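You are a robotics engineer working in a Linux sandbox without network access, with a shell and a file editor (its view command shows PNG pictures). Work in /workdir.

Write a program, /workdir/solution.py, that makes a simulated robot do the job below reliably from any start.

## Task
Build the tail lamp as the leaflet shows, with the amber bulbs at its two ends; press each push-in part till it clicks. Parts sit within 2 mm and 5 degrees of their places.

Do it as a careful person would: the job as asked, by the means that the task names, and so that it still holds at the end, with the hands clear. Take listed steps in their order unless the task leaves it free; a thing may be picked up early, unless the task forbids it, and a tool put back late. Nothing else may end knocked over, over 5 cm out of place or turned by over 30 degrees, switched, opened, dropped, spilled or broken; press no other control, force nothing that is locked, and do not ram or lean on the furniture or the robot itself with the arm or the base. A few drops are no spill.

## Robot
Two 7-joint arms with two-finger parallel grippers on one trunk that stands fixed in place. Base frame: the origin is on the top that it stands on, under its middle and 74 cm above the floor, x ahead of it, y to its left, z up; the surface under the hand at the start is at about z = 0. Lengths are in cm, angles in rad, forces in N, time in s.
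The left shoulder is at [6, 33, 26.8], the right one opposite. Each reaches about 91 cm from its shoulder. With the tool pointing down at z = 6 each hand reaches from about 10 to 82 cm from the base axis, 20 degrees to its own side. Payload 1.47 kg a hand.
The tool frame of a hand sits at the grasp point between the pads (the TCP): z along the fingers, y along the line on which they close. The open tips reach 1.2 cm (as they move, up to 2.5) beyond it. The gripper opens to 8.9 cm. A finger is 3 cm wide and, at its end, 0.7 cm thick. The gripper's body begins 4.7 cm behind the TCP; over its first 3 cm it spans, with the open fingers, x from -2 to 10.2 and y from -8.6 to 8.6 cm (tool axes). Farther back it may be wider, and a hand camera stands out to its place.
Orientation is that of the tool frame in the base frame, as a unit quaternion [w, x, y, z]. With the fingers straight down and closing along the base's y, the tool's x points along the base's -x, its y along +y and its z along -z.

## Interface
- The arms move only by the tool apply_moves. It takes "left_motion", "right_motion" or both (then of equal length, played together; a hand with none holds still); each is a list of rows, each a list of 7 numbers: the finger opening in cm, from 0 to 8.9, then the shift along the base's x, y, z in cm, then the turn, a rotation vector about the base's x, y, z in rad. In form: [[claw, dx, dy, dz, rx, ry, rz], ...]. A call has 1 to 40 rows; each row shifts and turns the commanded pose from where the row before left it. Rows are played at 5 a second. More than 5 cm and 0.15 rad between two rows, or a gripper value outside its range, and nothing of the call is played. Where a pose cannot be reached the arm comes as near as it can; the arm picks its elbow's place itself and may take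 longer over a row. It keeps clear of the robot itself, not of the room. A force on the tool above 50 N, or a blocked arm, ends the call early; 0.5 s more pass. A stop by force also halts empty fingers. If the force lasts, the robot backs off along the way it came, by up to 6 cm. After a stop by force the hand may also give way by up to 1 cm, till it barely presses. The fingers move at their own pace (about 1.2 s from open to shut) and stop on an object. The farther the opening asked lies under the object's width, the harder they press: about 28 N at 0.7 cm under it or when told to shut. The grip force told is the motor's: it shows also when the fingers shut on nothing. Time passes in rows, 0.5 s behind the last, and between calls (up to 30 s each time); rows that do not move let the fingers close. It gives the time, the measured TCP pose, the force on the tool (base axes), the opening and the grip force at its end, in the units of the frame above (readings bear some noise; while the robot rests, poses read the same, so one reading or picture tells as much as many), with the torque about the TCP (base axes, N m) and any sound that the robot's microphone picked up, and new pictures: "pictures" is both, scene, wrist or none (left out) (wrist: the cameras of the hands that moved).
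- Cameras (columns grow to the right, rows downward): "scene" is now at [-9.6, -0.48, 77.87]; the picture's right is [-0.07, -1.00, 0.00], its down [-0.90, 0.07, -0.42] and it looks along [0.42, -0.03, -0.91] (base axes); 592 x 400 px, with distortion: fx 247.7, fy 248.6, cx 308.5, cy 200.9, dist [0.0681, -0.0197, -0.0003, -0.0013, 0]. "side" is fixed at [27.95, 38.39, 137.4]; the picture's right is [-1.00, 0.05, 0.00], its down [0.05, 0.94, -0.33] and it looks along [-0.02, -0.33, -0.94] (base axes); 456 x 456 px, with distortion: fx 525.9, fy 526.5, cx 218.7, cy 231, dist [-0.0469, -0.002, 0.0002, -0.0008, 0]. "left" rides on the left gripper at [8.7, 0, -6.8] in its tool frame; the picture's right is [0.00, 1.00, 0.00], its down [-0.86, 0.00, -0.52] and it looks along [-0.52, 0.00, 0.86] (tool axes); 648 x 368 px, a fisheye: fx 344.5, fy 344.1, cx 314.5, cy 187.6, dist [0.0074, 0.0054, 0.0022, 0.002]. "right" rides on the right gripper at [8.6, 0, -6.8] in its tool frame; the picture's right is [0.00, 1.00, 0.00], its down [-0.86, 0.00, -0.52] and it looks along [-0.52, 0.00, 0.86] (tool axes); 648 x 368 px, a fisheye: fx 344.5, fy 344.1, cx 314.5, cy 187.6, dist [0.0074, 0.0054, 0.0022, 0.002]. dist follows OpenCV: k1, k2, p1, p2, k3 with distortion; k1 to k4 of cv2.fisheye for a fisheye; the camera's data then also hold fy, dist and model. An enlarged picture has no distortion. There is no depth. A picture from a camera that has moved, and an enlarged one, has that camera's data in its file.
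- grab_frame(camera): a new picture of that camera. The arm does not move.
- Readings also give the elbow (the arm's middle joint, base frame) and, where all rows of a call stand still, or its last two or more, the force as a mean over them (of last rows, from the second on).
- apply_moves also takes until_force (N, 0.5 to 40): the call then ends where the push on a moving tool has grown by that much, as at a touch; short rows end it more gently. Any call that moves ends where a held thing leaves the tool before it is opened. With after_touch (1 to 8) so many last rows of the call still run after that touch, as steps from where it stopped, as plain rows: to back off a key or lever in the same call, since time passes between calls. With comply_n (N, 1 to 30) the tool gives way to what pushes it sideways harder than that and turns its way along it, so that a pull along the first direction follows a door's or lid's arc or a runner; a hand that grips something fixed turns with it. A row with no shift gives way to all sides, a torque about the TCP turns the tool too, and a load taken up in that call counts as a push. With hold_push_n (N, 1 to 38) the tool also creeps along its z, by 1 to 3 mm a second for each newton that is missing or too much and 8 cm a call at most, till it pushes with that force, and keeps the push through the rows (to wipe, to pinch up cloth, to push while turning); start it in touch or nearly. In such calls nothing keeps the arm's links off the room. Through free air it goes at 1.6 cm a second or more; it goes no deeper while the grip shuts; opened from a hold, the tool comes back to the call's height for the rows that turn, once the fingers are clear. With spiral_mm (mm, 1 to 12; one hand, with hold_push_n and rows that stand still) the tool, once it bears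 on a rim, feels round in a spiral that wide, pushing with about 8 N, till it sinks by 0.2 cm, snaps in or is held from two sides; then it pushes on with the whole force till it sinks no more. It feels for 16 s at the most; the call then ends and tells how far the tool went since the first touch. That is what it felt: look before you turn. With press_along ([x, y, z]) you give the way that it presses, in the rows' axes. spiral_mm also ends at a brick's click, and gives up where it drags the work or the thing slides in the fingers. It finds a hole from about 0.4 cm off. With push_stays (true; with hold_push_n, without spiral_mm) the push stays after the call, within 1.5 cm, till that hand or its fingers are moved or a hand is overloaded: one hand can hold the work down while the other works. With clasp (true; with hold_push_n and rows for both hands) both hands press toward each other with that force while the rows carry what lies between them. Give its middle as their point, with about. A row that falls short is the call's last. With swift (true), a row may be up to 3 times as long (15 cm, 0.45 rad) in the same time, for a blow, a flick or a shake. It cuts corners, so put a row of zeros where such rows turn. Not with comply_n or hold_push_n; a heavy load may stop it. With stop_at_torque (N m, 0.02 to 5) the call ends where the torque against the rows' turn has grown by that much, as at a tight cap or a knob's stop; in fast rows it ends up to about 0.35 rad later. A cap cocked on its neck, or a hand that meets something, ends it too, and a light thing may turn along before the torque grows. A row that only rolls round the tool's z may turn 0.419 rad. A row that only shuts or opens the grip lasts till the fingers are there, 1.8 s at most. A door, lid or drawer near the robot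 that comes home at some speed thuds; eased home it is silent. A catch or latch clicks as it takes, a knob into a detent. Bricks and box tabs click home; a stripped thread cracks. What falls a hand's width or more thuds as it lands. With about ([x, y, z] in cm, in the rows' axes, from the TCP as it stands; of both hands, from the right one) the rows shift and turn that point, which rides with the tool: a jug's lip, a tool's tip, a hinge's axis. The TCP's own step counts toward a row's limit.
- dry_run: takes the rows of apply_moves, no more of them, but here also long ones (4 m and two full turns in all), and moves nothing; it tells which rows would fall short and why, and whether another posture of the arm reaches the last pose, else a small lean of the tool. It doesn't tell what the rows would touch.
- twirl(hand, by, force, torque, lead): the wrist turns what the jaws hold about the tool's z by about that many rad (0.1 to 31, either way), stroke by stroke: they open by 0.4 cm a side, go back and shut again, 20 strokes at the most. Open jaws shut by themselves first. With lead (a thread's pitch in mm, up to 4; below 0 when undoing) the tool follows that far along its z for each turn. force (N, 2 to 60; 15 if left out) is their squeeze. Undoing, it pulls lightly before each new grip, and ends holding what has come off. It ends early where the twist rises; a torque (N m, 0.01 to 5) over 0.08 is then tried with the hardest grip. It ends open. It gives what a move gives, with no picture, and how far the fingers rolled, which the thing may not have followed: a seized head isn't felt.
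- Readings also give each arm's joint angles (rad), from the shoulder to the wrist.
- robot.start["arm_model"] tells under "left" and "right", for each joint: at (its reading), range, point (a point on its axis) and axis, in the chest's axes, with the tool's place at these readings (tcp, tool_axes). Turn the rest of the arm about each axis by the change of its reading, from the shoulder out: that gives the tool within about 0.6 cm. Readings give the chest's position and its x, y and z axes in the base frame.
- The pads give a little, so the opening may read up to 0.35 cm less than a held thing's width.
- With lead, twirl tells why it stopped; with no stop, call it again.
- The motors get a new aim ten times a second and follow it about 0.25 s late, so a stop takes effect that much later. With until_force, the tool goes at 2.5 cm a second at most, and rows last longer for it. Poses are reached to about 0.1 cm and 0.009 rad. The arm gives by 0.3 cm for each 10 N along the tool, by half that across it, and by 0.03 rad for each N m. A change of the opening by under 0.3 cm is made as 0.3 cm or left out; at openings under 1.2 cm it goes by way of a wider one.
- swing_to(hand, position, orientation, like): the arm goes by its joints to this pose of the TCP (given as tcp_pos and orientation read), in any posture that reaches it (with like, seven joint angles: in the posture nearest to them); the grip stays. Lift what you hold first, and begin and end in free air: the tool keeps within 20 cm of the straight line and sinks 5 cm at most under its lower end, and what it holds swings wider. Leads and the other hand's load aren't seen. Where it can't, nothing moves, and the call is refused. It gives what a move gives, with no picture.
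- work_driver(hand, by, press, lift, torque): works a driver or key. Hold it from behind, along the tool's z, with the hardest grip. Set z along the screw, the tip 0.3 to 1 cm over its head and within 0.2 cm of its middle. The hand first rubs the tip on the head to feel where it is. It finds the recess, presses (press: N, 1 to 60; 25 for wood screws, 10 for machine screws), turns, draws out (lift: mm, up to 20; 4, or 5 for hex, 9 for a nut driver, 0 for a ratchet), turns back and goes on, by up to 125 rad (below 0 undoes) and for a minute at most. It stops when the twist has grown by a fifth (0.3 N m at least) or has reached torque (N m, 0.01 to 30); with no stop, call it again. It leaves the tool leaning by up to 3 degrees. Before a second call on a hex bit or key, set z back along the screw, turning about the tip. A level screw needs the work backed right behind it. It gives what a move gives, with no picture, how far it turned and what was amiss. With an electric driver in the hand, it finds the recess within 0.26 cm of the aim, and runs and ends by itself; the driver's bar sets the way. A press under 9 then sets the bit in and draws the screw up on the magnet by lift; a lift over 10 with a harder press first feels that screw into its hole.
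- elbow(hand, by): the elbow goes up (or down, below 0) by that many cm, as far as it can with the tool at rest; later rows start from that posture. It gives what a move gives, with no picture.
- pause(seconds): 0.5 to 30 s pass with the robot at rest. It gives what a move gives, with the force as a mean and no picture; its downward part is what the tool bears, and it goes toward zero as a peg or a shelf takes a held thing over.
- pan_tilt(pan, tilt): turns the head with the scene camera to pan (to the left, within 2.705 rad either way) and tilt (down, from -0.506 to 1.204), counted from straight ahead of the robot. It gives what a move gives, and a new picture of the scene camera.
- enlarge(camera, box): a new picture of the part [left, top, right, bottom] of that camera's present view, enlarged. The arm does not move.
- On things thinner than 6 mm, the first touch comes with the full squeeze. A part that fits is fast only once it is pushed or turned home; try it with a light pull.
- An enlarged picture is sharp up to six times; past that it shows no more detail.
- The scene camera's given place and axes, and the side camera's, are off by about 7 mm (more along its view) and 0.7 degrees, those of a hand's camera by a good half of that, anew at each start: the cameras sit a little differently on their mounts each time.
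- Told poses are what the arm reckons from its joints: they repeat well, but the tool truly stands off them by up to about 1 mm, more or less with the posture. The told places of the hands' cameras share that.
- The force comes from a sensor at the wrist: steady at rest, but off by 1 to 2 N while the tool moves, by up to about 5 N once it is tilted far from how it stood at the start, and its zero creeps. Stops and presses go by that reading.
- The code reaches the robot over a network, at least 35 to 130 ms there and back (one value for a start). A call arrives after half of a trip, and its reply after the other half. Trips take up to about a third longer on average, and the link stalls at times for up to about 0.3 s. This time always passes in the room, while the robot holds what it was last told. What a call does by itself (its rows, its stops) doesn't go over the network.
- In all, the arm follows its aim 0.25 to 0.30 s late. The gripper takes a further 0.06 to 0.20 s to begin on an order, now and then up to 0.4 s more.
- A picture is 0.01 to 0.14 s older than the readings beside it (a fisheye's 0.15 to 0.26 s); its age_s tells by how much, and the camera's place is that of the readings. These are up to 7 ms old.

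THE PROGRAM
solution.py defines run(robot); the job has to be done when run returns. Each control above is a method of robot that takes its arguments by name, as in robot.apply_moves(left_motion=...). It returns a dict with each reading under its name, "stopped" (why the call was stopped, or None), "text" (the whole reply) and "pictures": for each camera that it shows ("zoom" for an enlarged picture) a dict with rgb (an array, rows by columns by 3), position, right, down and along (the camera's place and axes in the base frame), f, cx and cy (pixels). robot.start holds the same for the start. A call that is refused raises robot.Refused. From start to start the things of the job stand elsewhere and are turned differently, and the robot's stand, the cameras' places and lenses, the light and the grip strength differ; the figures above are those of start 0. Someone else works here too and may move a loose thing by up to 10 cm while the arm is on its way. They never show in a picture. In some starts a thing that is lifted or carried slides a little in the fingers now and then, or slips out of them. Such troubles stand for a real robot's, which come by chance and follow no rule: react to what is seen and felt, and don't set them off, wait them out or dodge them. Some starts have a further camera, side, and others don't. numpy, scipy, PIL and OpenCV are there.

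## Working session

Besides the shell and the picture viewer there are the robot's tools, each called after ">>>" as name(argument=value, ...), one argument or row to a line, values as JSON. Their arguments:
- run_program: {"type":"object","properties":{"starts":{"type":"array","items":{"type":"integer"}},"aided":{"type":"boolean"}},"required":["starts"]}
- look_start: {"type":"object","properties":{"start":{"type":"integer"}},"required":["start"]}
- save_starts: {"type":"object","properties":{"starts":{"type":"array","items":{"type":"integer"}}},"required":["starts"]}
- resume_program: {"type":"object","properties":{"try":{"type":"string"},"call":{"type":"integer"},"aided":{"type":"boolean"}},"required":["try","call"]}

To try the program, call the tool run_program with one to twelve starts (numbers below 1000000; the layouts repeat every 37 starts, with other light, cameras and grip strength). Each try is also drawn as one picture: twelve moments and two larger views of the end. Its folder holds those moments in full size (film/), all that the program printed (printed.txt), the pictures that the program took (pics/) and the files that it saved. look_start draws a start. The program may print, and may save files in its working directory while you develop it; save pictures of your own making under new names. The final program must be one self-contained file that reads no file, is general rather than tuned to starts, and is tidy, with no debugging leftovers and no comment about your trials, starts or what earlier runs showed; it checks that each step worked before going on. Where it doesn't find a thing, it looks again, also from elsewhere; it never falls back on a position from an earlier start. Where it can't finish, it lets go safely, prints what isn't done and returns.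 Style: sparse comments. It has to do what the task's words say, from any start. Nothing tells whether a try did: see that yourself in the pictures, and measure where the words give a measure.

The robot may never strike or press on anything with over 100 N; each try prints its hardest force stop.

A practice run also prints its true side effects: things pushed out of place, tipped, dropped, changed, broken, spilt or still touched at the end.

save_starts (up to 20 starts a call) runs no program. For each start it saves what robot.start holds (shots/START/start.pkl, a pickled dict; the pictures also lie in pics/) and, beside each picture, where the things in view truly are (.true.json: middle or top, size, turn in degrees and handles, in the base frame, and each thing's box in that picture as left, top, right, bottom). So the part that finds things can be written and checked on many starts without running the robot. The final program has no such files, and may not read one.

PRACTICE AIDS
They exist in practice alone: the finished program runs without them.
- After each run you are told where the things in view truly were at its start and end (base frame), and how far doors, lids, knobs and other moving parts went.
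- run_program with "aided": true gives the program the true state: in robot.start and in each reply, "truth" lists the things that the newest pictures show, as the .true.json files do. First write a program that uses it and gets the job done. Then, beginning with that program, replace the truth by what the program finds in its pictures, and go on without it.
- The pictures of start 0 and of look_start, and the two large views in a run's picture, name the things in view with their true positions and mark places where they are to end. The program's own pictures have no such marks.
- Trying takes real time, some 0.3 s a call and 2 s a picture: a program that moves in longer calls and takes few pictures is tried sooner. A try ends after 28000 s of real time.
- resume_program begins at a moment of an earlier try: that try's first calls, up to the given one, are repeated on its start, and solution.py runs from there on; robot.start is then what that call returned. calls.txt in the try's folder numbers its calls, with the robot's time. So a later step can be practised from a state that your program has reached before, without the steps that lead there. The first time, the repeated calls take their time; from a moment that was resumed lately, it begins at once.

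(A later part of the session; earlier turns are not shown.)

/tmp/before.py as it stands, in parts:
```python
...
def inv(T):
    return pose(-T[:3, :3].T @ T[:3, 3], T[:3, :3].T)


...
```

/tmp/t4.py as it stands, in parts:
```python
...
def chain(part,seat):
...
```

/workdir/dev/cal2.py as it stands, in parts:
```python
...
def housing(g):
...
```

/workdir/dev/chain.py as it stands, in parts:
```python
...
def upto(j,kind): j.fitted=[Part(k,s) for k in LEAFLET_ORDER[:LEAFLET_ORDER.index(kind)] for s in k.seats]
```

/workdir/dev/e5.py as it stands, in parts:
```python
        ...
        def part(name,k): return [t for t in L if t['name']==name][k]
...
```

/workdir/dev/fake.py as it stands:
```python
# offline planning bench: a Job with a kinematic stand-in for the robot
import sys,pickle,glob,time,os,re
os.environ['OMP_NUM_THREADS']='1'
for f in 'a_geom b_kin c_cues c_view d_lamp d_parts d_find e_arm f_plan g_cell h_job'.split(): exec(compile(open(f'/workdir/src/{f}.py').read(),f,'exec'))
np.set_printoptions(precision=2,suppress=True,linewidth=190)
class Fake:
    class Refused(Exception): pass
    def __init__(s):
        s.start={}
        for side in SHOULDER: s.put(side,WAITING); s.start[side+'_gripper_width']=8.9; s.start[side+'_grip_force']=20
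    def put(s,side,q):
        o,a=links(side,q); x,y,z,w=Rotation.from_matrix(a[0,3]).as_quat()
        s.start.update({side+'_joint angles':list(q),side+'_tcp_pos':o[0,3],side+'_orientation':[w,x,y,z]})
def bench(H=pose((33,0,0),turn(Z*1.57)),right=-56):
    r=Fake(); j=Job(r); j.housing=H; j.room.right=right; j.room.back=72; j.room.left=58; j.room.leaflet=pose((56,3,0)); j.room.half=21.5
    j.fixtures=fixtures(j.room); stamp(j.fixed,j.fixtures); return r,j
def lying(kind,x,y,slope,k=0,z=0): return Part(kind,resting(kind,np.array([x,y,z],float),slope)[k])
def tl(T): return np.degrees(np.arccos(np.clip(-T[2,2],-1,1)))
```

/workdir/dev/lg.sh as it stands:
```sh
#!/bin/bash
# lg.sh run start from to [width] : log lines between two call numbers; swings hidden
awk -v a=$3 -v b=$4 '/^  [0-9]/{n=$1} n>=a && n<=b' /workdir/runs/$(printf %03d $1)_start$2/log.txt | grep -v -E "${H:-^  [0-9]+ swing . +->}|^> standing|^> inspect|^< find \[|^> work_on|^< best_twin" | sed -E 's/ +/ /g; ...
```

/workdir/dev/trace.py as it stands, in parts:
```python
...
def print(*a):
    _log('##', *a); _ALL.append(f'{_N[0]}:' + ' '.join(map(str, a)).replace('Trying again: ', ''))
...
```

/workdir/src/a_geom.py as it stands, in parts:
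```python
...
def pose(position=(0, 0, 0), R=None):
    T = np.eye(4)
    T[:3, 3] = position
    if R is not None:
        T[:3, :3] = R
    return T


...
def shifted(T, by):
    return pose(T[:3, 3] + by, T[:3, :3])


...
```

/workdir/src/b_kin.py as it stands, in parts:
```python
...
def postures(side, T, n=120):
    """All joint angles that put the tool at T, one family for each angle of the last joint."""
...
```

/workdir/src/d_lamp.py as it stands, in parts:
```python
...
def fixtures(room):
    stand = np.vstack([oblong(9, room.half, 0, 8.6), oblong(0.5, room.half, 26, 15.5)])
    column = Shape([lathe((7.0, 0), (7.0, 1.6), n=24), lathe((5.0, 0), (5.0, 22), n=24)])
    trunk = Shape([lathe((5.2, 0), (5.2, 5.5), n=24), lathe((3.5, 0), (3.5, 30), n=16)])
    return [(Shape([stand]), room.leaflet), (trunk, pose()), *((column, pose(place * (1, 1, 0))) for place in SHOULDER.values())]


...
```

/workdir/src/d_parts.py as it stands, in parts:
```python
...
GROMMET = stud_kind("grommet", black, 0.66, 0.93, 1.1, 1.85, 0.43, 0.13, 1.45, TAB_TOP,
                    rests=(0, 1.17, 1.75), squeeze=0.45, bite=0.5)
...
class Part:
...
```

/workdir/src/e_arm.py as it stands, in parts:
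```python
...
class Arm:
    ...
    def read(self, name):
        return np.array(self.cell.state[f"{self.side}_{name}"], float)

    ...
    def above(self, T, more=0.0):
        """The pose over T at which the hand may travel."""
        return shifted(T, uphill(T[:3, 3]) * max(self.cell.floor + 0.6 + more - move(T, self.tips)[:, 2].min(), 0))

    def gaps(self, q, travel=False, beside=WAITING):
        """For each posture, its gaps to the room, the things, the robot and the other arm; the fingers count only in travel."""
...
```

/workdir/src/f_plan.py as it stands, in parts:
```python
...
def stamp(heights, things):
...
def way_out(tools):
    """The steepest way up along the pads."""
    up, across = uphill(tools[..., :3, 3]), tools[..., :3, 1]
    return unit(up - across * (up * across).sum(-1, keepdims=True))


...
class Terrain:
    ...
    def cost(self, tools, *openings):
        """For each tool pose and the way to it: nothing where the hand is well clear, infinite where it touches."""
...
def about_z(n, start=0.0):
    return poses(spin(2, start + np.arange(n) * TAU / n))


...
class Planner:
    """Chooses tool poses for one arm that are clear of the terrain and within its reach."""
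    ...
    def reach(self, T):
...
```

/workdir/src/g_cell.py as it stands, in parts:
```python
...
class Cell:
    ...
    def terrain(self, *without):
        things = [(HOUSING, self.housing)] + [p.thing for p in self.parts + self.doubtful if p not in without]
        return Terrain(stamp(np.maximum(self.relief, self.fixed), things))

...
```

View /workdir/pics/m.png

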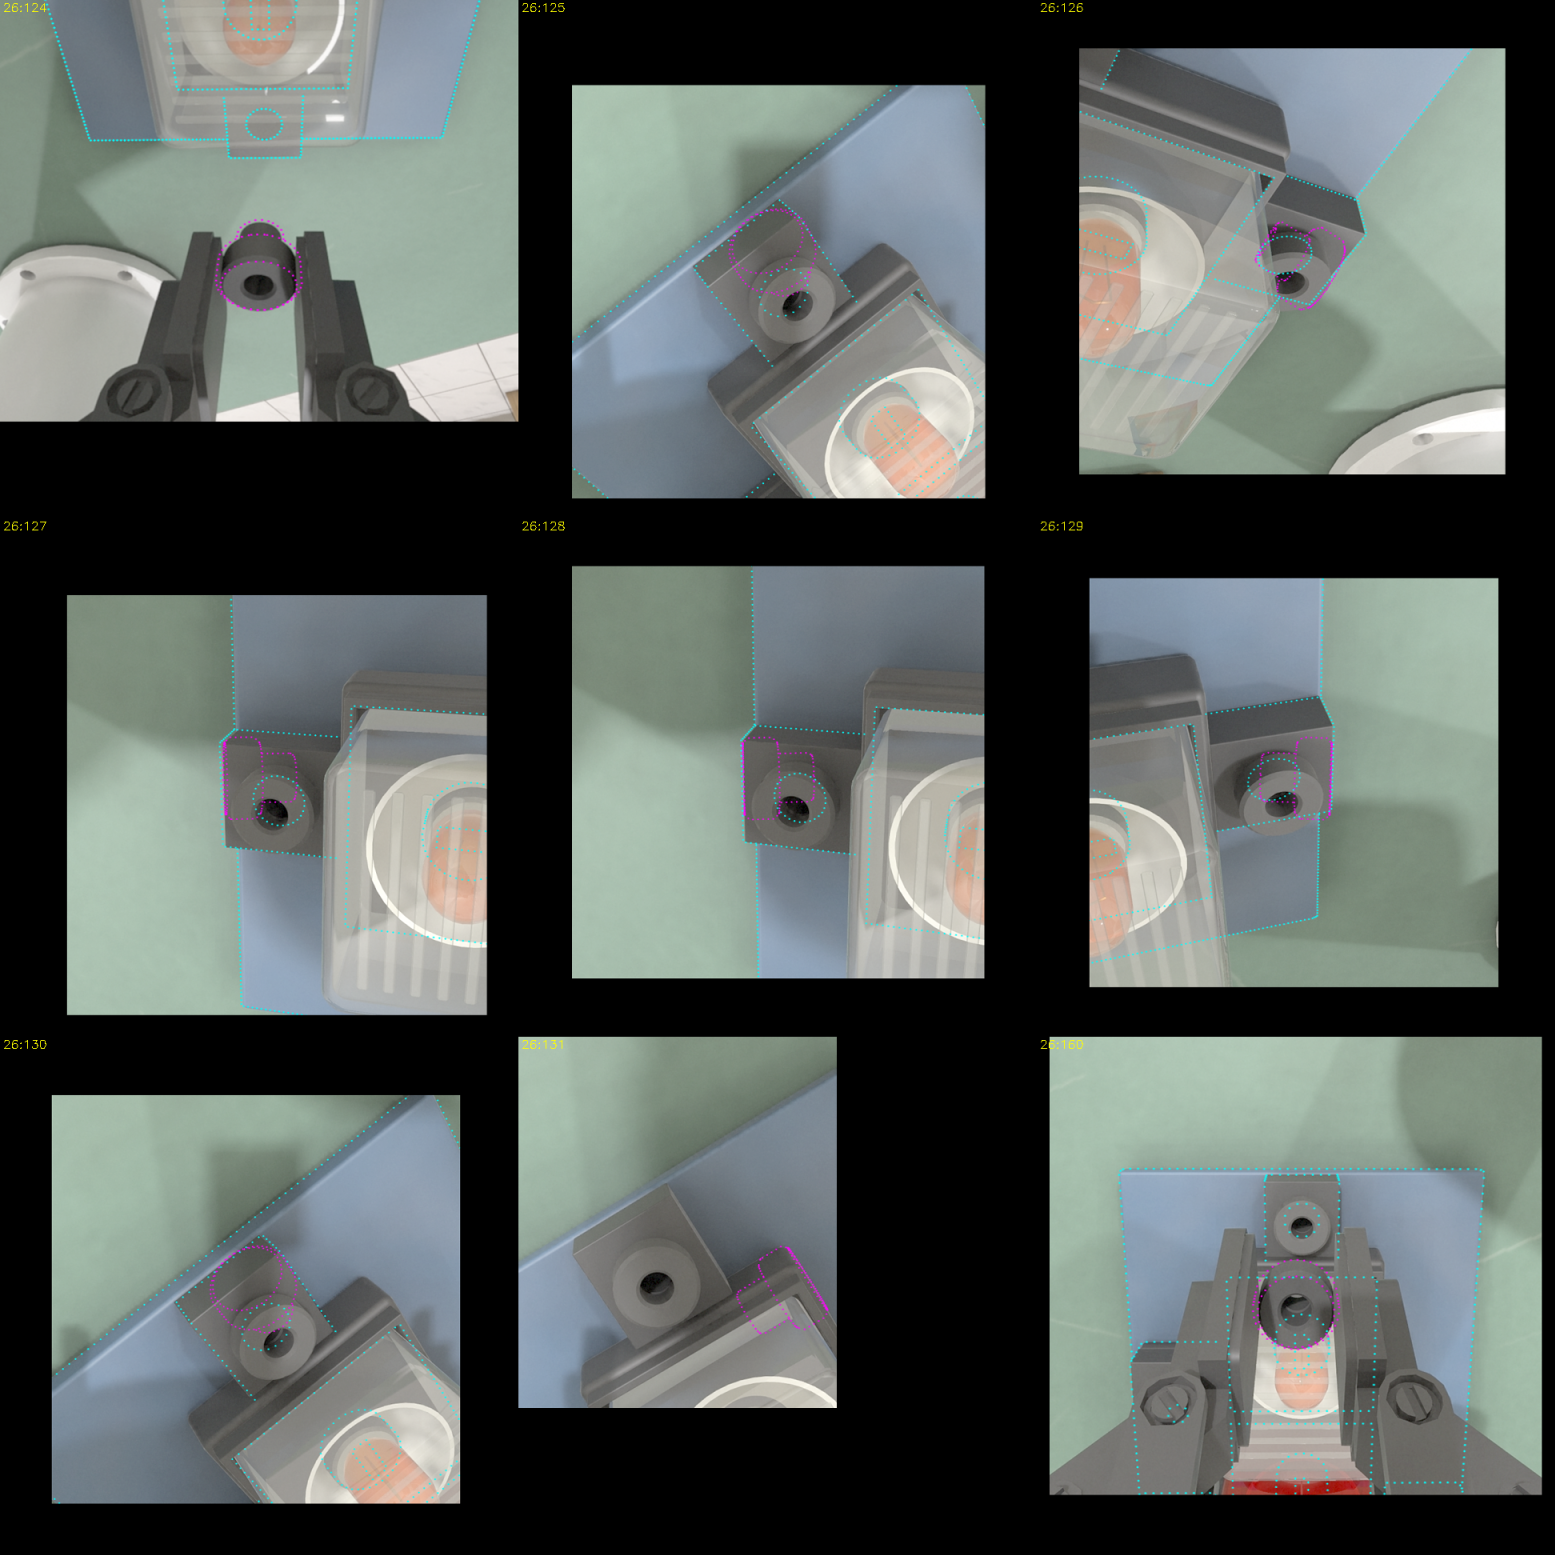

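```bash
cd /workdir; grep -n "direct <grommet" runs/036_start26/log.txt | head -4 | cut -c1-260; cat > /tmp/t25.py <<'E'
exec(open('/workdir/dev/chain.py').read())
def load(run,start): return pickle.load(open(f'/workdir/runs/{run:03d}_start{start}/log.pkl','rb'))
for run,start,n,side,right in ((36,26,115,'left',-48),(36,26,119,'right',-48),(36,26,147,'left',-48),(36,26,151,'left',-48)):
    l=load(run,start)[n]; r,j=bench(l['housing'],right); j.room.leaflet,j.room.half=l['leaflet']; upto(j,GROMMET); j.fixtures=fixtures(j.room); j.fixed[:]=0; stamp(j.fixed,j.fixtures)
    a=j.arms[side]; seat=GROMMET.seats[0]; a.claw=1.75; a.span=1.96
    for name,held in (('planned',l['held'][1]),('seen',inv(l['tool'])@l['fits'][-1][1])):
        a.part=Part(GROMMET,held); pl=Planner(a,j.terrain(),.25); ends=seat@about_z(24,a.part.yaw)
        for short in (0,.55*.94):
            tools=pose(Z*short)@j.housing@ends@inv(held); c=pl.terrain.cost(tools,a.span,a.span+.6)
            out=[]
            for k in np.flatnonzero(np.isfinite(c)):
                T=tools[k]; over=a.above(shifted(T,2.5*way_out(T)),1.0)
                g=[(lambda q:(np.minimum(a.gaps(q).min(1),9).max().round(2),int(a.gaps(q)[a.gaps(q).min(1).argmax()].argmin())) if len(q) else None)(postures(side,t)) for t in (over,T)]
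                out.append((int(k),round(float(c[k]),1),round(float(pl.reach(T)),1),str(g).replace('np.float64','')))
            print(n,name,round(short,1),out)
E
python /tmp/t25.py | cut -c1-420
```

```text
725:< direct <grommet [19.76 47.87  1.77] t1 y0 s0.52> {[14.11 15.92  1.45] t0 y-29} = [2.81 {[-0.03 -0.02  3.63] t160 y-141} 2.20 {[14.11 15.92  1.69] t0 y-68}] pitch -20 tip [-0.69 -0.56  1.28] pick tilt 21 0.6s
753:< direct <grommet [34.38 20.32  0.92] t1 y0 s1.00> {[14.11 15.92  1.45] t0 y-29} = [2.70 {[-0.01  0.03  3.63] t160 y112} 2.20 {[14.11 15.92  1.69] t0 y39}] pitch -20 tip [-0.34  0.82  1.28] pick tilt 19 3.2s
754:< direct <grommet [34.38 20.32  0.92] t1 y0 s1.00> {[14.11 15.92  1.45] t0 y-29} = [2.17 {[-0.02  0.02  3.54] t170 y-53} 2.20 {[14.11 15.92  1.69] t0 y24}] pitch 10 tip [-0.28  0.37  1.07] pick tilt 9 2.1s
784:< direct <grommet [28.03 -7.57  0.92] t2 y0 s1.00> {[14.11 15.92  1.45] t0 y-29} = [2.66 {[-0.02 -0.03  3.63] t160 y-131} 2.20 {[14.11 15.92  1.69] t0 y-78}] pitch -20 tip [-0.58 -0.67  1.28] pick tilt 19 3.6s
115 planned 0 []
115 planned 0.5 []
115 seen 0 []
115 seen 0.5 []
119 planned 0 []
119 planned 0.5 []
119 seen 0 []
119 seen 0.5 []
147 planned 0 []
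147 planned 0.5 []
147 seen 0 []
147 seen 0.5 []
151 planned 0 []
151 planned 0.5 [(0, 0.5, 0.2, '[((4.64), 3), ((6.15), 3)]')]
151 seen 0 []
151 seen 0.5 []
```

```bash
cd /workdir; sh dev/lg.sh 36 20 588 612 170 | cut -c1-170 | head -40; grep -n "force\|STOP" runs/036_start20/log.txt runs/036_start21/log.txt | grep -v "touch\|until_force=3.5 -> .*g[0-9]*  *$" | grep STOP | cut -c1-260
```

```text
 588 l [0 0 0.35] -> [17.98 5.25 6.24] t29 F[0.6 -0.1 -0.9] w1.87 g6 
 589 l [0.39 -0.14 -1.52]  -> [18.09 5.24 6.32] t29 F[0.4 0.3 -0.7] w1.87 g6 STOP touch 
 590 l [0 0 0.35] -> [18.07 5.23 6.64] t29 F[0.5 -0.1 -0.8] w1.87 g6 
 591 l [-0.22 0.3 -1.92]  -> [17.85 5.52 5.96] t29 F[0.4 -0.1 -0.2] w1.87 g6 STOP touch 
 592 l [0 0 0.35] -> [17.84 5.52 6.31] t29 F[0.4 0 -0.8] w1.87 g6 
 593 l [0.54 -0.25 -1.56]  -> [18.23 5.4 6.29] t30 F[-0.2 0.5 -0.7] w1.87 g5 STOP touch 
 594 l [0 0 0.35] -> [18.23 5.37 6.62] t30 F[0.4 0 -0.9] w1.87 g6 
 595 l [-0.2 0.19 -1.89]  -> [18.03 5.55 5.96] t30 F[0.3 -0.1 -0.3] w1.87 g6 STOP touch 
 596 l [0 0 0.35] -> [18.03 5.56 6.25] t30 F[0.4 0 -0.9] w1.87 g6 
 597 l [0.17 -0.49 -1.56]  -> [18.12 5.26 6.27] t29 F[0 0.3 -0.9] w1.87 g6 STOP touch 
 598 l [0 0 0.35] -> [18.15 5.27 6.63] t29 F[0.4 0 -0.9] w1.87 g6 
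 599 l [-0.28 0.12 -1.87]  -> [17.81 5.37 5.95] t29 F[0.6 0 -0.3] w1.87 g6 STOP touch 
 600 l [0 0 6.41] -> [17.86 5.39 12.36] t29 F[0.4 -0.1 -1 ] w1.87 g6 
 601 swing_to REFUSED swing_to was refused: it found no way there; nothing moved
 602 swing_to REFUSED swing_to was refused: it found no way there; nothing moved
< find_held V116 = <grommet [-1.42 0.02 2.4 ] t151 y149 s0.80> moved [0.01 0.01 0.01] [0 0.01 0 ]
## Trying again: the grommet does not find its seat.
> put_aside left
> set_down left {[34.25 9.29 3.71] t151 y180}
 610 l [0 0 -9.25]  -> [34.21 9.27 3.59] t28 F[0.6 0.1 -0.4] w1.87 g6 STOP touch 
 611 l [0 0 0] -> [34.21 9.27 3.59] t28 F[0.4 0 -0.6] w2.84 g0 
 612 l [0 0 8.03] -> [34.24 9.27 11.64] t28 F[0.5 0 -0.8] w2.84 g0 
runs/036_start20/log.txt:489:  397 apply r [0. 0. 0.] hold_push_n=30 -> [29.08 -4.18  5.5 ] t0 F[-1.  -3.   5.5] w5.80 g27  STOP  the force on the tool passed its limit at 55 N (the readings are from 
runs/036_start21/log.txt:622:  502 apply r [0. 0. 0.] hold_push_n=8 spiral_mm=3 -> [29.65  8.07  5.32] t2 F[-0.3  1.2  0.5] w3.17 g22 HEARD snap STOP  it sank and bears again, or is held from two sides [-0.11, -0.05, -0.11]
runs/036_start21/log.txt:900:  739 apply l [0. 0. 0.] hold_push_n=8 spiral_mm=3 -> [20.14 10.55  5.76] t10 F[-0.2 -0.4  0.9] w1.58 g20  STOP  it sank and bears again, or is held from two sides [0.0, 0.05, -1.44]
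runs/036_start21/log.txt:941:  772 apply r [0. 0. 0.] hold_push_n=8 spiral_mm=3 -> [25.57 -3.91  6.18] t24 F[ 0.  -1.   0.8] w2.84 g23 HEARD snap STOP  the force on the tool passed its limit at 50 N (the readings are from [0.15, 0.07, -1.71]
runs/036_start21/log.txt:942:  773 apply r [0. 0. 0.] hold_push_n=5 -> [25.57 -3.9   6.18] t24 F[ 0.1 -0.9  0.5] w2.84 g25  STOP  the force on the tool passed its limit at 50 N (the readings are from 
```

```bash
cd /workdir && ls src dev && wc -l src/*.py && cat src/h_job.py
```

```text
dev:
at.py
bias.py
cal1.pkl
cal1.py
cal2.pkl
cal2.py
cell0.py
chain.py
col.py
col2.py
dry.py
dry2.py
dry3.py
dry4.py
dry_b.pkl
dry_c.pkl
dry_x.pkl
e1.py
e10.py
e11.py
e12.py
e13.py
e14.py
e15.py
e2.py
e3.py
e4.py
e5.py
e6.py
e7.py
e8.py
e9.py
ed.py
errs.py
explib.py
fake.py
go_on.py
holds.py
inhand.py
ins.py
kin0.py
lg.sh
lv.py
m2.py
meas.py
meas2.py
mk.sh
mont.py
mounts.pkl
off.py
routes.py
sh.sh
stag.py
sw.py
t.py
t2.py
t_cal.py
t_dim.py
t_dim2.py
t_dim3.py
t_find.py
t_gr.py
trace.py
v_find.py
v_hand.py
vb.py
walls.py

src:
a_geom.py
b_kin.py
c_cues.py
c_view.py
d_find.py
d_lamp.py
d_parts.py
e_arm.py
f_plan.py
g_cell.py
h_job.py
   171 src/a_geom.py
   104 src/b_kin.py
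    55 src/c_cues.py
   156 src/c_view.py
   206 src/d_find.py
   173 src/d_lamp.py
   132 src/d_parts.py
   268 src/e_arm.py
   332 src/f_plan.py
   224 src/g_cell.py
   355 src/h_job.py
  2176 total


# ---------------------------------------------------------------- the job

ALL_ROUND = np.radians(np.arange(-180, 180, 10))
TAPS = [(s * x, y) for x, ys in ((0.16, [0]), (0.08, [0.14, -0.14]), (0.32, [0]), (0.24, [0.14, -0.14]))
        for y in ys for s in (1, -1)]


class Job(Cell):
    @staticmethod
    def choose(arm, terrain, planning):
        """The arm to use and its plan. The other arm is asked only if this one has no good plan, or has had trouble."""
        plans = []
        for hand in (arm, arm.other):
            plan = planning(Planner(hand, terrain))
            if plan:
                plans.append((plan[0], hand, plan[1:]))
                if plan[0] < 5 and not arm.shunned:
                    break
        return min(plans, key=lambda p: p[0], default=(0, arm, None))[1:]

    def pick(self, arm, part, grasp, width):
        kind, T = part.kind, part.pose @ grasp
        self.use(arm).rise()
        arm.grip(width + 0.7)
        way = way_out(T)
        slow = max((move(part.pose, kind.shape.corners) @ way).max() - (move(T, arm.tips) @ way).min(), 0) + 0.6
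        arm.hover(T, way, slow)
        if arm.descend(T, slow, way) > 0.35:
            raise Trouble(f"the fingers met something beside the {kind.name}", part.middle)
        arm.grip(max(width - kind.squeeze, 0))
        if not width - 0.45 < arm.width < width + 0.3 or not arm.squeezing:
            arm.grip(max(width, arm.width) + 0.7)
            raise Trouble(f"the fingers missed the {kind.name}", part.middle)
        self.loose.remove(part)
        held = inv(arm.tool) @ part.pose
        held[1, 3] -= move(held, kind.shape.middle)[1]
        arm.part, arm.span = Part(kind, held, 0.7), arm.width
        arm.rise()

    def study_hold(self, arm):
        """Measures how the part sits in the fingers, against the bare table."""
        arm.rise()
        terrain, part = self.terrain(), arm.part
        aim, radius = unit(move(inv(CAMERA), part.middle)), part.kind.shape.radius
        between = (arm.tool[:3, 3] + self.housing[:3, 3]) / 2
        for spot in terrain.spots(self.room, arm.side, between, min(1.5 * radius + 1, 6), 4):
            stands = Planner(arm, terrain).viewpoints(spot, 22, 1, aim)
            if stands:
                arm.swing(stands[0])
                break
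        self.call("pause", seconds=0.5)
        found = find_held(self.picture(arm, move(arm.tool, part.middle), radius + 1), arm, True)
        if found.score < 0.2:
            raise Trouble(f"the {part.kind.name} is not seen in the fingers")
        arm.part = found
        if hold_depth(found, arm.span) < 0.05:
            raise Trouble(f"the {part.kind.name} has slid to the fingertips")

    def set_down(self, arm, T):
        arm.hover(T)
        arm.descend(shifted(T, -0.6 * Z), 1.6)
        self.loose.append(arm.release(1.0))
        arm.rise()

    def stagings(self, arm, terrain, kind, slopes):
        """Ways in which a part may lie on open stretches of the table, with its top toward the arm first."""
        near = arm.tool[:3, 3] if arm.part else (ZONES[arm.side] + move(self.housing, Z)) / 2
        spots = terrain.spots(self.room, arm.side, near, kind.shape.radius + 2.5, 10)
        for slope in slopes:
            shares = 6 if 0 < slope < 3 else 1
            for some, share in product((spots[:5], spots[5:]), range(shares)):
                for spot in some:
                    ends = resting(kind, spot, slope)
                    toward = ends[:, :3, 2] @ unit((SHOULDER[arm.side] - spot) * (1, 1, 0))
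                    yield np.array_split(ends[np.argsort(-toward)], shares)[share]

    def put_aside(self, arm):
        """Lays the held part on the bare table, as nearly as it rests by itself."""
        part, terrain = arm.part, self.terrain()
        level = pose(R=turn(Z * (part.yaw if part.kind.round else np.round(part.yaw * 4 / TAU) * TAU / 4)))
        planner = Planner(arm, terrain)
        for raised in (0, 0.5):
            for ends in self.stagings(arm, terrain, part.kind, part.kind.rests + (0, 0.5, 1.0, 1.5, 2.2, np.pi)):
                tools = pose(Z * raised) @ ends @ level @ inv(part.pose)
                plan = planner.place(tools, arm.span)
                if plan:
                    self.set_down(arm, tools[plan[1]])
                    return
        raise Trouble(f"there is no room to put the {part.kind.name} down")

    def restage(self, arm, part, seat=None):
        """Moves a part to where it can be taken for its seat, or at least stands it up further; tells whether there is a way."""
        kind, terrain, earlier = part.kind, self.terrain(part), part.earlier + [part.pose]
        slopes = [s for s in (*kind.rests, np.pi) if -0.35 < tilt(part.pose) - s < 1.8] or kind.rests[:1]
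        present = [s for s in (*kind.rests[1:], np.pi) if abs(tilt(part.pose) - s) < 0.5][:1]

        def leads_on(planner, end):
            if any(norm((end - T)[:2, 3]) < 3 and end[:3, 2] @ T[:3, 2] > 0.9 for T in earlier):
                return False
            staged = Part(kind, shifted(end, -Z * move(end, kind.shape.corners)[:, 2].min()))
            steeper = [s for s in kind.rests if 0.1 < tilt(end) - s < 1.8]
            return (any(planner.carry(staged, resting(kind, staged.middle * (1, 1, 0), s), ALL_ROUND) for s in steeper)
                    or planner.direct(staged, self.housing @ seat))

        def staging(planner, slopes, makeshift):
            plans, next_planners = [], (planner, Planner(planner.arm.other, terrain))
            for ends in self.stagings(planner.arm, terrain, kind, slopes):
                plan = planner.carry(part, ends, ALL_ROUND, makeshift=makeshift)
                if plan:
                    useful = seat is None or any(leads_on(p, plan[3]) for p in next_planners)
                    plans.append((plan[0] + 2 * tilt(plan[3]) + (0 if useful else self.random.uniform(20, 25)), *plan[1:]))
                    if sum(1 if p[0] < 20 else 0.08 for p in plans) > 2.5:
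                        break
            return min(plans, key=lambda p: p[0], default=None)

        arm, plan = self.choose(arm, terrain, lambda planner: staging(planner, slopes, False))
        if not plan and kind.end:
            arm, plan = self.choose(arm, terrain, lambda planner: staging(planner, present, True))
        if plan:
            grasp, width, end = plan
            self.pick(arm, part, grasp, width)
            self.set_down(arm, end @ grasp)
            self.loose[-1].tries, self.loose[-1].earlier = part.tries, earlier
        return bool(plan)

    def shove(self, arm, part):
        """Pushes a part into the open with the fingertips; tells whether there is a way."""
        terrain = self.terrain()
        arm, plan = self.choose(arm, self.terrain(part), lambda planner: planner.shove(part, terrain))
        if plan:
            T, push, on_top = plan
            self.use(arm).rise()
            arm.grip(0)
            arm.hover(T)
            end = shifted(T, -0.5 * Z * on_top)
            if bool(arm.descend(end, part.top - move(end, Z * fingertip(0))[2] + 1)) != on_top:
                raise Trouble(f"the {part.kind.name} does not lie as it was seen", part.middle)
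            options = dict(hold_push_n=4, press_along=[0, 0, -1], comply_n=6) if on_top else dict(until_force=5)
            arm.rows(steps(T, shifted(T, push), 0.2, 30) + [REST], **options)
            part.pose = shifted(part.pose, 0.75 * (arm.tool - T)[:3, 3] * (1, 1, 0))
            arm.shunned.append(T)
            arm.rise()
        return bool(plan)

    def make_room(self, arm, part):
        """By turns, forgets what was taken to stand round a part, or gets it away from what keeps the fingers from it."""
        def apart(other):
            return norm(other.middle - part.middle) - other.kind.shape.radius - part.kind.shape.radius

        if part.tries % 2:
            reach = part.kind.shape.radius + 2
            patch = patch_of(part.middle[:2] - reach, part.middle[:2] + reach)[0]
            self.relief[patch] = np.minimum(self.relief[patch], TRAY_TOP)
            self.doubtful = [other for other in self.doubtful if apart(other) > 3]
            return
        if self.shove(arm, part):
            return
        for other in sorted((p for p in self.loose if p is not part and apart(p) < 5), key=apart)[:3]:
            if self.restage(self.inspect(other)[0], other):
                return
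        raise Trouble(f"the fingers find no way to the {part.kind.name}")

    def line_up(self, arm, seat, twist):
        """Brings the held part over its seat, by what the camera shows of both.

        Gives the tool's pose with the part home, and whether the fingers have room to go that far."""
        kind, lost = arm.part.kind, False
        for attempt in range(6):
            planner = Planner(arm, self.terrain(), 0.25)
            ends = seat @ (about_z(2, twist) if kind.marks else about_z(24, arm.part.yaw))
            for short in np.array([0, 0.3, 0.55]) * kind.depth:
                tools = pose(Z * short) @ self.housing @ ends @ inv(arm.part.pose)
                plan = planner.place(tools, arm.span)
                if plan:
                    break
            else:
                raise Trouble(f"the {kind.name} cannot be fitted as it is held")
            k = plan[1]
            arm.hover(tools[k])
            self.call("pause", seconds=0.5)
            between = (move(self.housing, seat[:3, 3]) + move(arm.tool, arm.part.middle)) / 2
            view = self.picture(arm, between, kind.shape.radius + 6)
            if attempt < 2 and find_held(view, arm, False) is not arm.part:
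                self.study_hold(arm)
                continue
            covered = [(kind.shape, arm.tool @ arm.part.pose)] + [p.thing for p in self.parts]
            seen, score = refit_housing([view.without(covered, 0.1)], self.housing, seat[:3, 3])
            if score < 0.25 and not lost:
                self.refind_housing(arm)
                lost = True
                continue
            seen = seen if score > 0.25 else self.housing
            self.housing, T = flat_on_table(seen), seen @ ends[k] @ inv(arm.part.pose)
            error = difference(tools[k], shifted(T, Z * short))
            if norm(error[:3]) < 0.4 and norm(error[3:]) < 0.06:
                return T, not short
        raise Trouble(f"the {kind.name} does not line up with its seat")

    def clicked(self, kind, heard):
        """Whether the part has clicked home since that many sounds were heard. Cups and collars do not click."""
        return kind not in (CUP, COLLAR) and self.sounds[heard:][-1:] == ["snap"]

    @staticmethod
    def tap_in(arm, T, inside):
        """Taps round the seat till a soft part sinks in; a spiral would wring it in the fingers."""
        across = unit(np.cross(T[:3, 1], Z))
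        for x, y in TAPS:
            arm.rows([np.r_[0.35 * Z, 0, 0, 0], REST])
            arm.descend(shifted(T, x * across + y * np.cross(Z, across) - 0.4 * Z), arm.part.kind.depth + 0.6, pace=0.07)
            if arm.tool[2, 3] < inside:
                return

    def insert(self, arm, seat):
        """Sets the held part into its seat and lets go; tells whether it has clicked."""
        kind, heard = arm.part.kind, len(self.sounds)
        for twist in (0, 0.12, -0.12) if kind.round and kind.marks else (0, 0):
            T, roomy = self.line_up(arm, seat, twist)
            inside = T[2, 3] + min(0.5 * kind.depth, 0.45) + (0.05 if kind in (RELAY, GROMMET) else 0.16)
            if not arm.descend(shifted(T, -0.55 * Z), max(kind.depth, 0 if kind.round else 1.8) + 1.05, pace=0.1):
                continue
            if arm.tool[2, 3] > inside and kind is GROMMET:
                self.tap_in(arm, T, inside)
            elif arm.tool[2, 3] > inside:
                arm.push(8, spiral_mm=3)
            if arm.tool[2, 3] < inside and (kind not in BULBS or norm((arm.tool - T)[:2, 3]) < 0.45):
                firm = roomy and T[2, 2] < -0.97 and kind not in (CUP, GROMMET, COLLAR)
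                arm.push(kind.force if firm else 5, comply_n=2)
                arm.release()
                self.loose.append(Part(kind, self.housing @ seat))
                arm.rise()
                return self.clicked(kind, heard)
            self.study_hold(arm)
        raise Trouble(f"the {kind.name} does not find its seat")

    def press(self, arm, part, seat):
        """Presses a part with the shut fingers; tells whether it is home. One that fails to click has to be looked at again."""
        kind = part.kind
        top, asides, heard = move(self.housing @ seat, Z * kind.height), (0, 0.4, -0.4, 0.8, -0.8), len(self.sounds)
        tools = np.concatenate([pose(top) @ about_z(24) @ pose(R=DOWN) @ pose((x, 0, 0.15 - fingertip(0))) for x in asides])
        for _ in range(3):
            extra = 0.6 * np.repeat(np.square(asides), 24) + 0.1 * norm(tools[:, :3, 0] - arm.tool[:3, 0])
            arm, plan = self.choose(arm, self.terrain(), lambda planner: planner.place(pose(0.35 * Z) @ tools, 0, extra))
            if not plan:
                raise Trouble(f"the fingers find no way to press the {kind.name}")
            T = tools[plan[0]]
            self.use(arm).rise()
            arm.grip(0)
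            arm.hover(T)
            touched = arm.descend(shifted(T, -0.5 * Z), kind.depth + 1.6)
            in_seat = arm.tool[2, 3] < T[2, 3] + 0.6 * min(kind.depth, 1) + 0.1
            pressed = touched and in_seat and arm.push(kind.force + 2, comply_n=2)
            over = arm.tool[2, 3] - T[2, 3]
            arm.rise()
            if self.clicked(kind, heard) or pressed or not touched:
                trusted, part.pressed = part.pressed or kind is COLLAR, True
                return self.clicked(kind, heard) or trusted and abs(over) < 0.3
            arm.shunned.append(T)
        return False

    def standing_out(self, part, seat, views):
        """How far a part that is in its seat stands out from home; None if it is not in its seat."""
        if norm(part.pose[:3, 3] - move(self.housing, seat[:3, 3])) > 1.5:
            return None
        seen, score = refit_housing([view.without([part.thing], 0.1) for view in views], self.housing, seat[:3, 3])
        off = inv((seen if score > 0.15 else self.housing) @ seat) @ part.pose
        seated = norm(off[:2, 3]) < 0.3 and off[2, 3] < 0.6 * part.kind.depth and tilt(off) < 0.17
        return off[2, 3] + tilt(off) * part.kind.half.max() if seated else None

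    def work_on(self, kind, seat):
        """One round of work toward filling a seat; tells whether it is filled."""
        if kind in self.dropped or not any(p.kind is kind for p in self.loose):
            self.search(kind)
        place = move(self.housing, seat[:3, 3])
        part = min((p for p in self.loose if p.kind is kind), key=lambda p: (norm(p.middle - place) > 4, p.tries, -p.score))
        part.tries += 1
        arm, views = self.inspect(part)
        proud, plan = self.standing_out(part, seat, views), None
        if proud is None or proud > 0.25 and part.pressed:
            arm, plan = self.choose(arm, self.terrain(part), lambda planner: planner.direct(part, self.housing @ seat))
        if plan:
            self.pick(arm, part, *plan[:2])
            self.study_hold(arm)
            clicked, part = self.insert(arm, seat), self.loose[-1]
            home = clicked or kind is not CUP and self.press(arm, part, seat)
        elif proud is not None:
            part.pose = self.housing @ seat
            home = kind is CUP or self.press(arm, part, seat)
        else:
            if not self.restage(arm, part, seat):
                self.make_room(arm, part)
            return False
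        if home:
            self.loose.remove(part)
        return home

    def free_hands(self):
        for arm in self.arms.values():
            try:
                arm.rise()
                if arm.part:
                    self.put_aside(arm)
            except Trouble as trouble:
                print(f"Putting a part down: {trouble}.")
                if arm.part:
                    for _ in range(8):
                        if arm.descend(shifted(arm.aim, -3 * Z), 3):
                            break
                    self.loose.append(arm.release())
                arm.rise()

    def recover(self, place):
        """Notes the pose that gave trouble, empties the hands and looks again at what has changed."""
        for arm in self.arms.values():
            arm.shunned, arm.goal = arm.shunned + [arm.goal] * (arm.goal is not None), None
        for _ in range(2):
            try:
                self.free_hands()
                if place is not None:
                    self.survey(place, 30)
                return
            except FAULTS as further:
                print(f"Recovering: {further}.")

    def persist(self, step, tries):
        for _ in range(tries):
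            try:
                if step() is not False:
                    return True
            except FAULTS as trouble:
                print(f"Trying again: {trouble}.")
                self.recover(getattr(trouble, "place", None))
        return False

    def build(self):
        """Does the job, and returns what is left of it."""
        todo = [(kind, seat) for kind in LEAFLET_ORDER for seat in kind.seats]
        if not self.persist(self.get_bearings, 3):
            return todo
        for side in ("right", "left"):
            self.persist(lambda: self.survey(ZONES[side], 40, [k for k in LEAFLET_ORDER if k.side == side]), 2)
        while todo and self.persist(lambda: bool(self.work_on(*todo[0])), 20):
            self.fitted.append(Part(*todo.pop(0)))
            for arm in self.arms.values():
                arm.shunned, arm.goal = [], None
        return todo


def run(robot):
    job = Job(robot)
    left = job.build()
    for arm in job.arms.values():
        job.persist(arm.park, 2)
    print("Not fitted: " + ", ".join(kind.name for kind, _ in left) + "." if left else "The tail lamp is built.")
```

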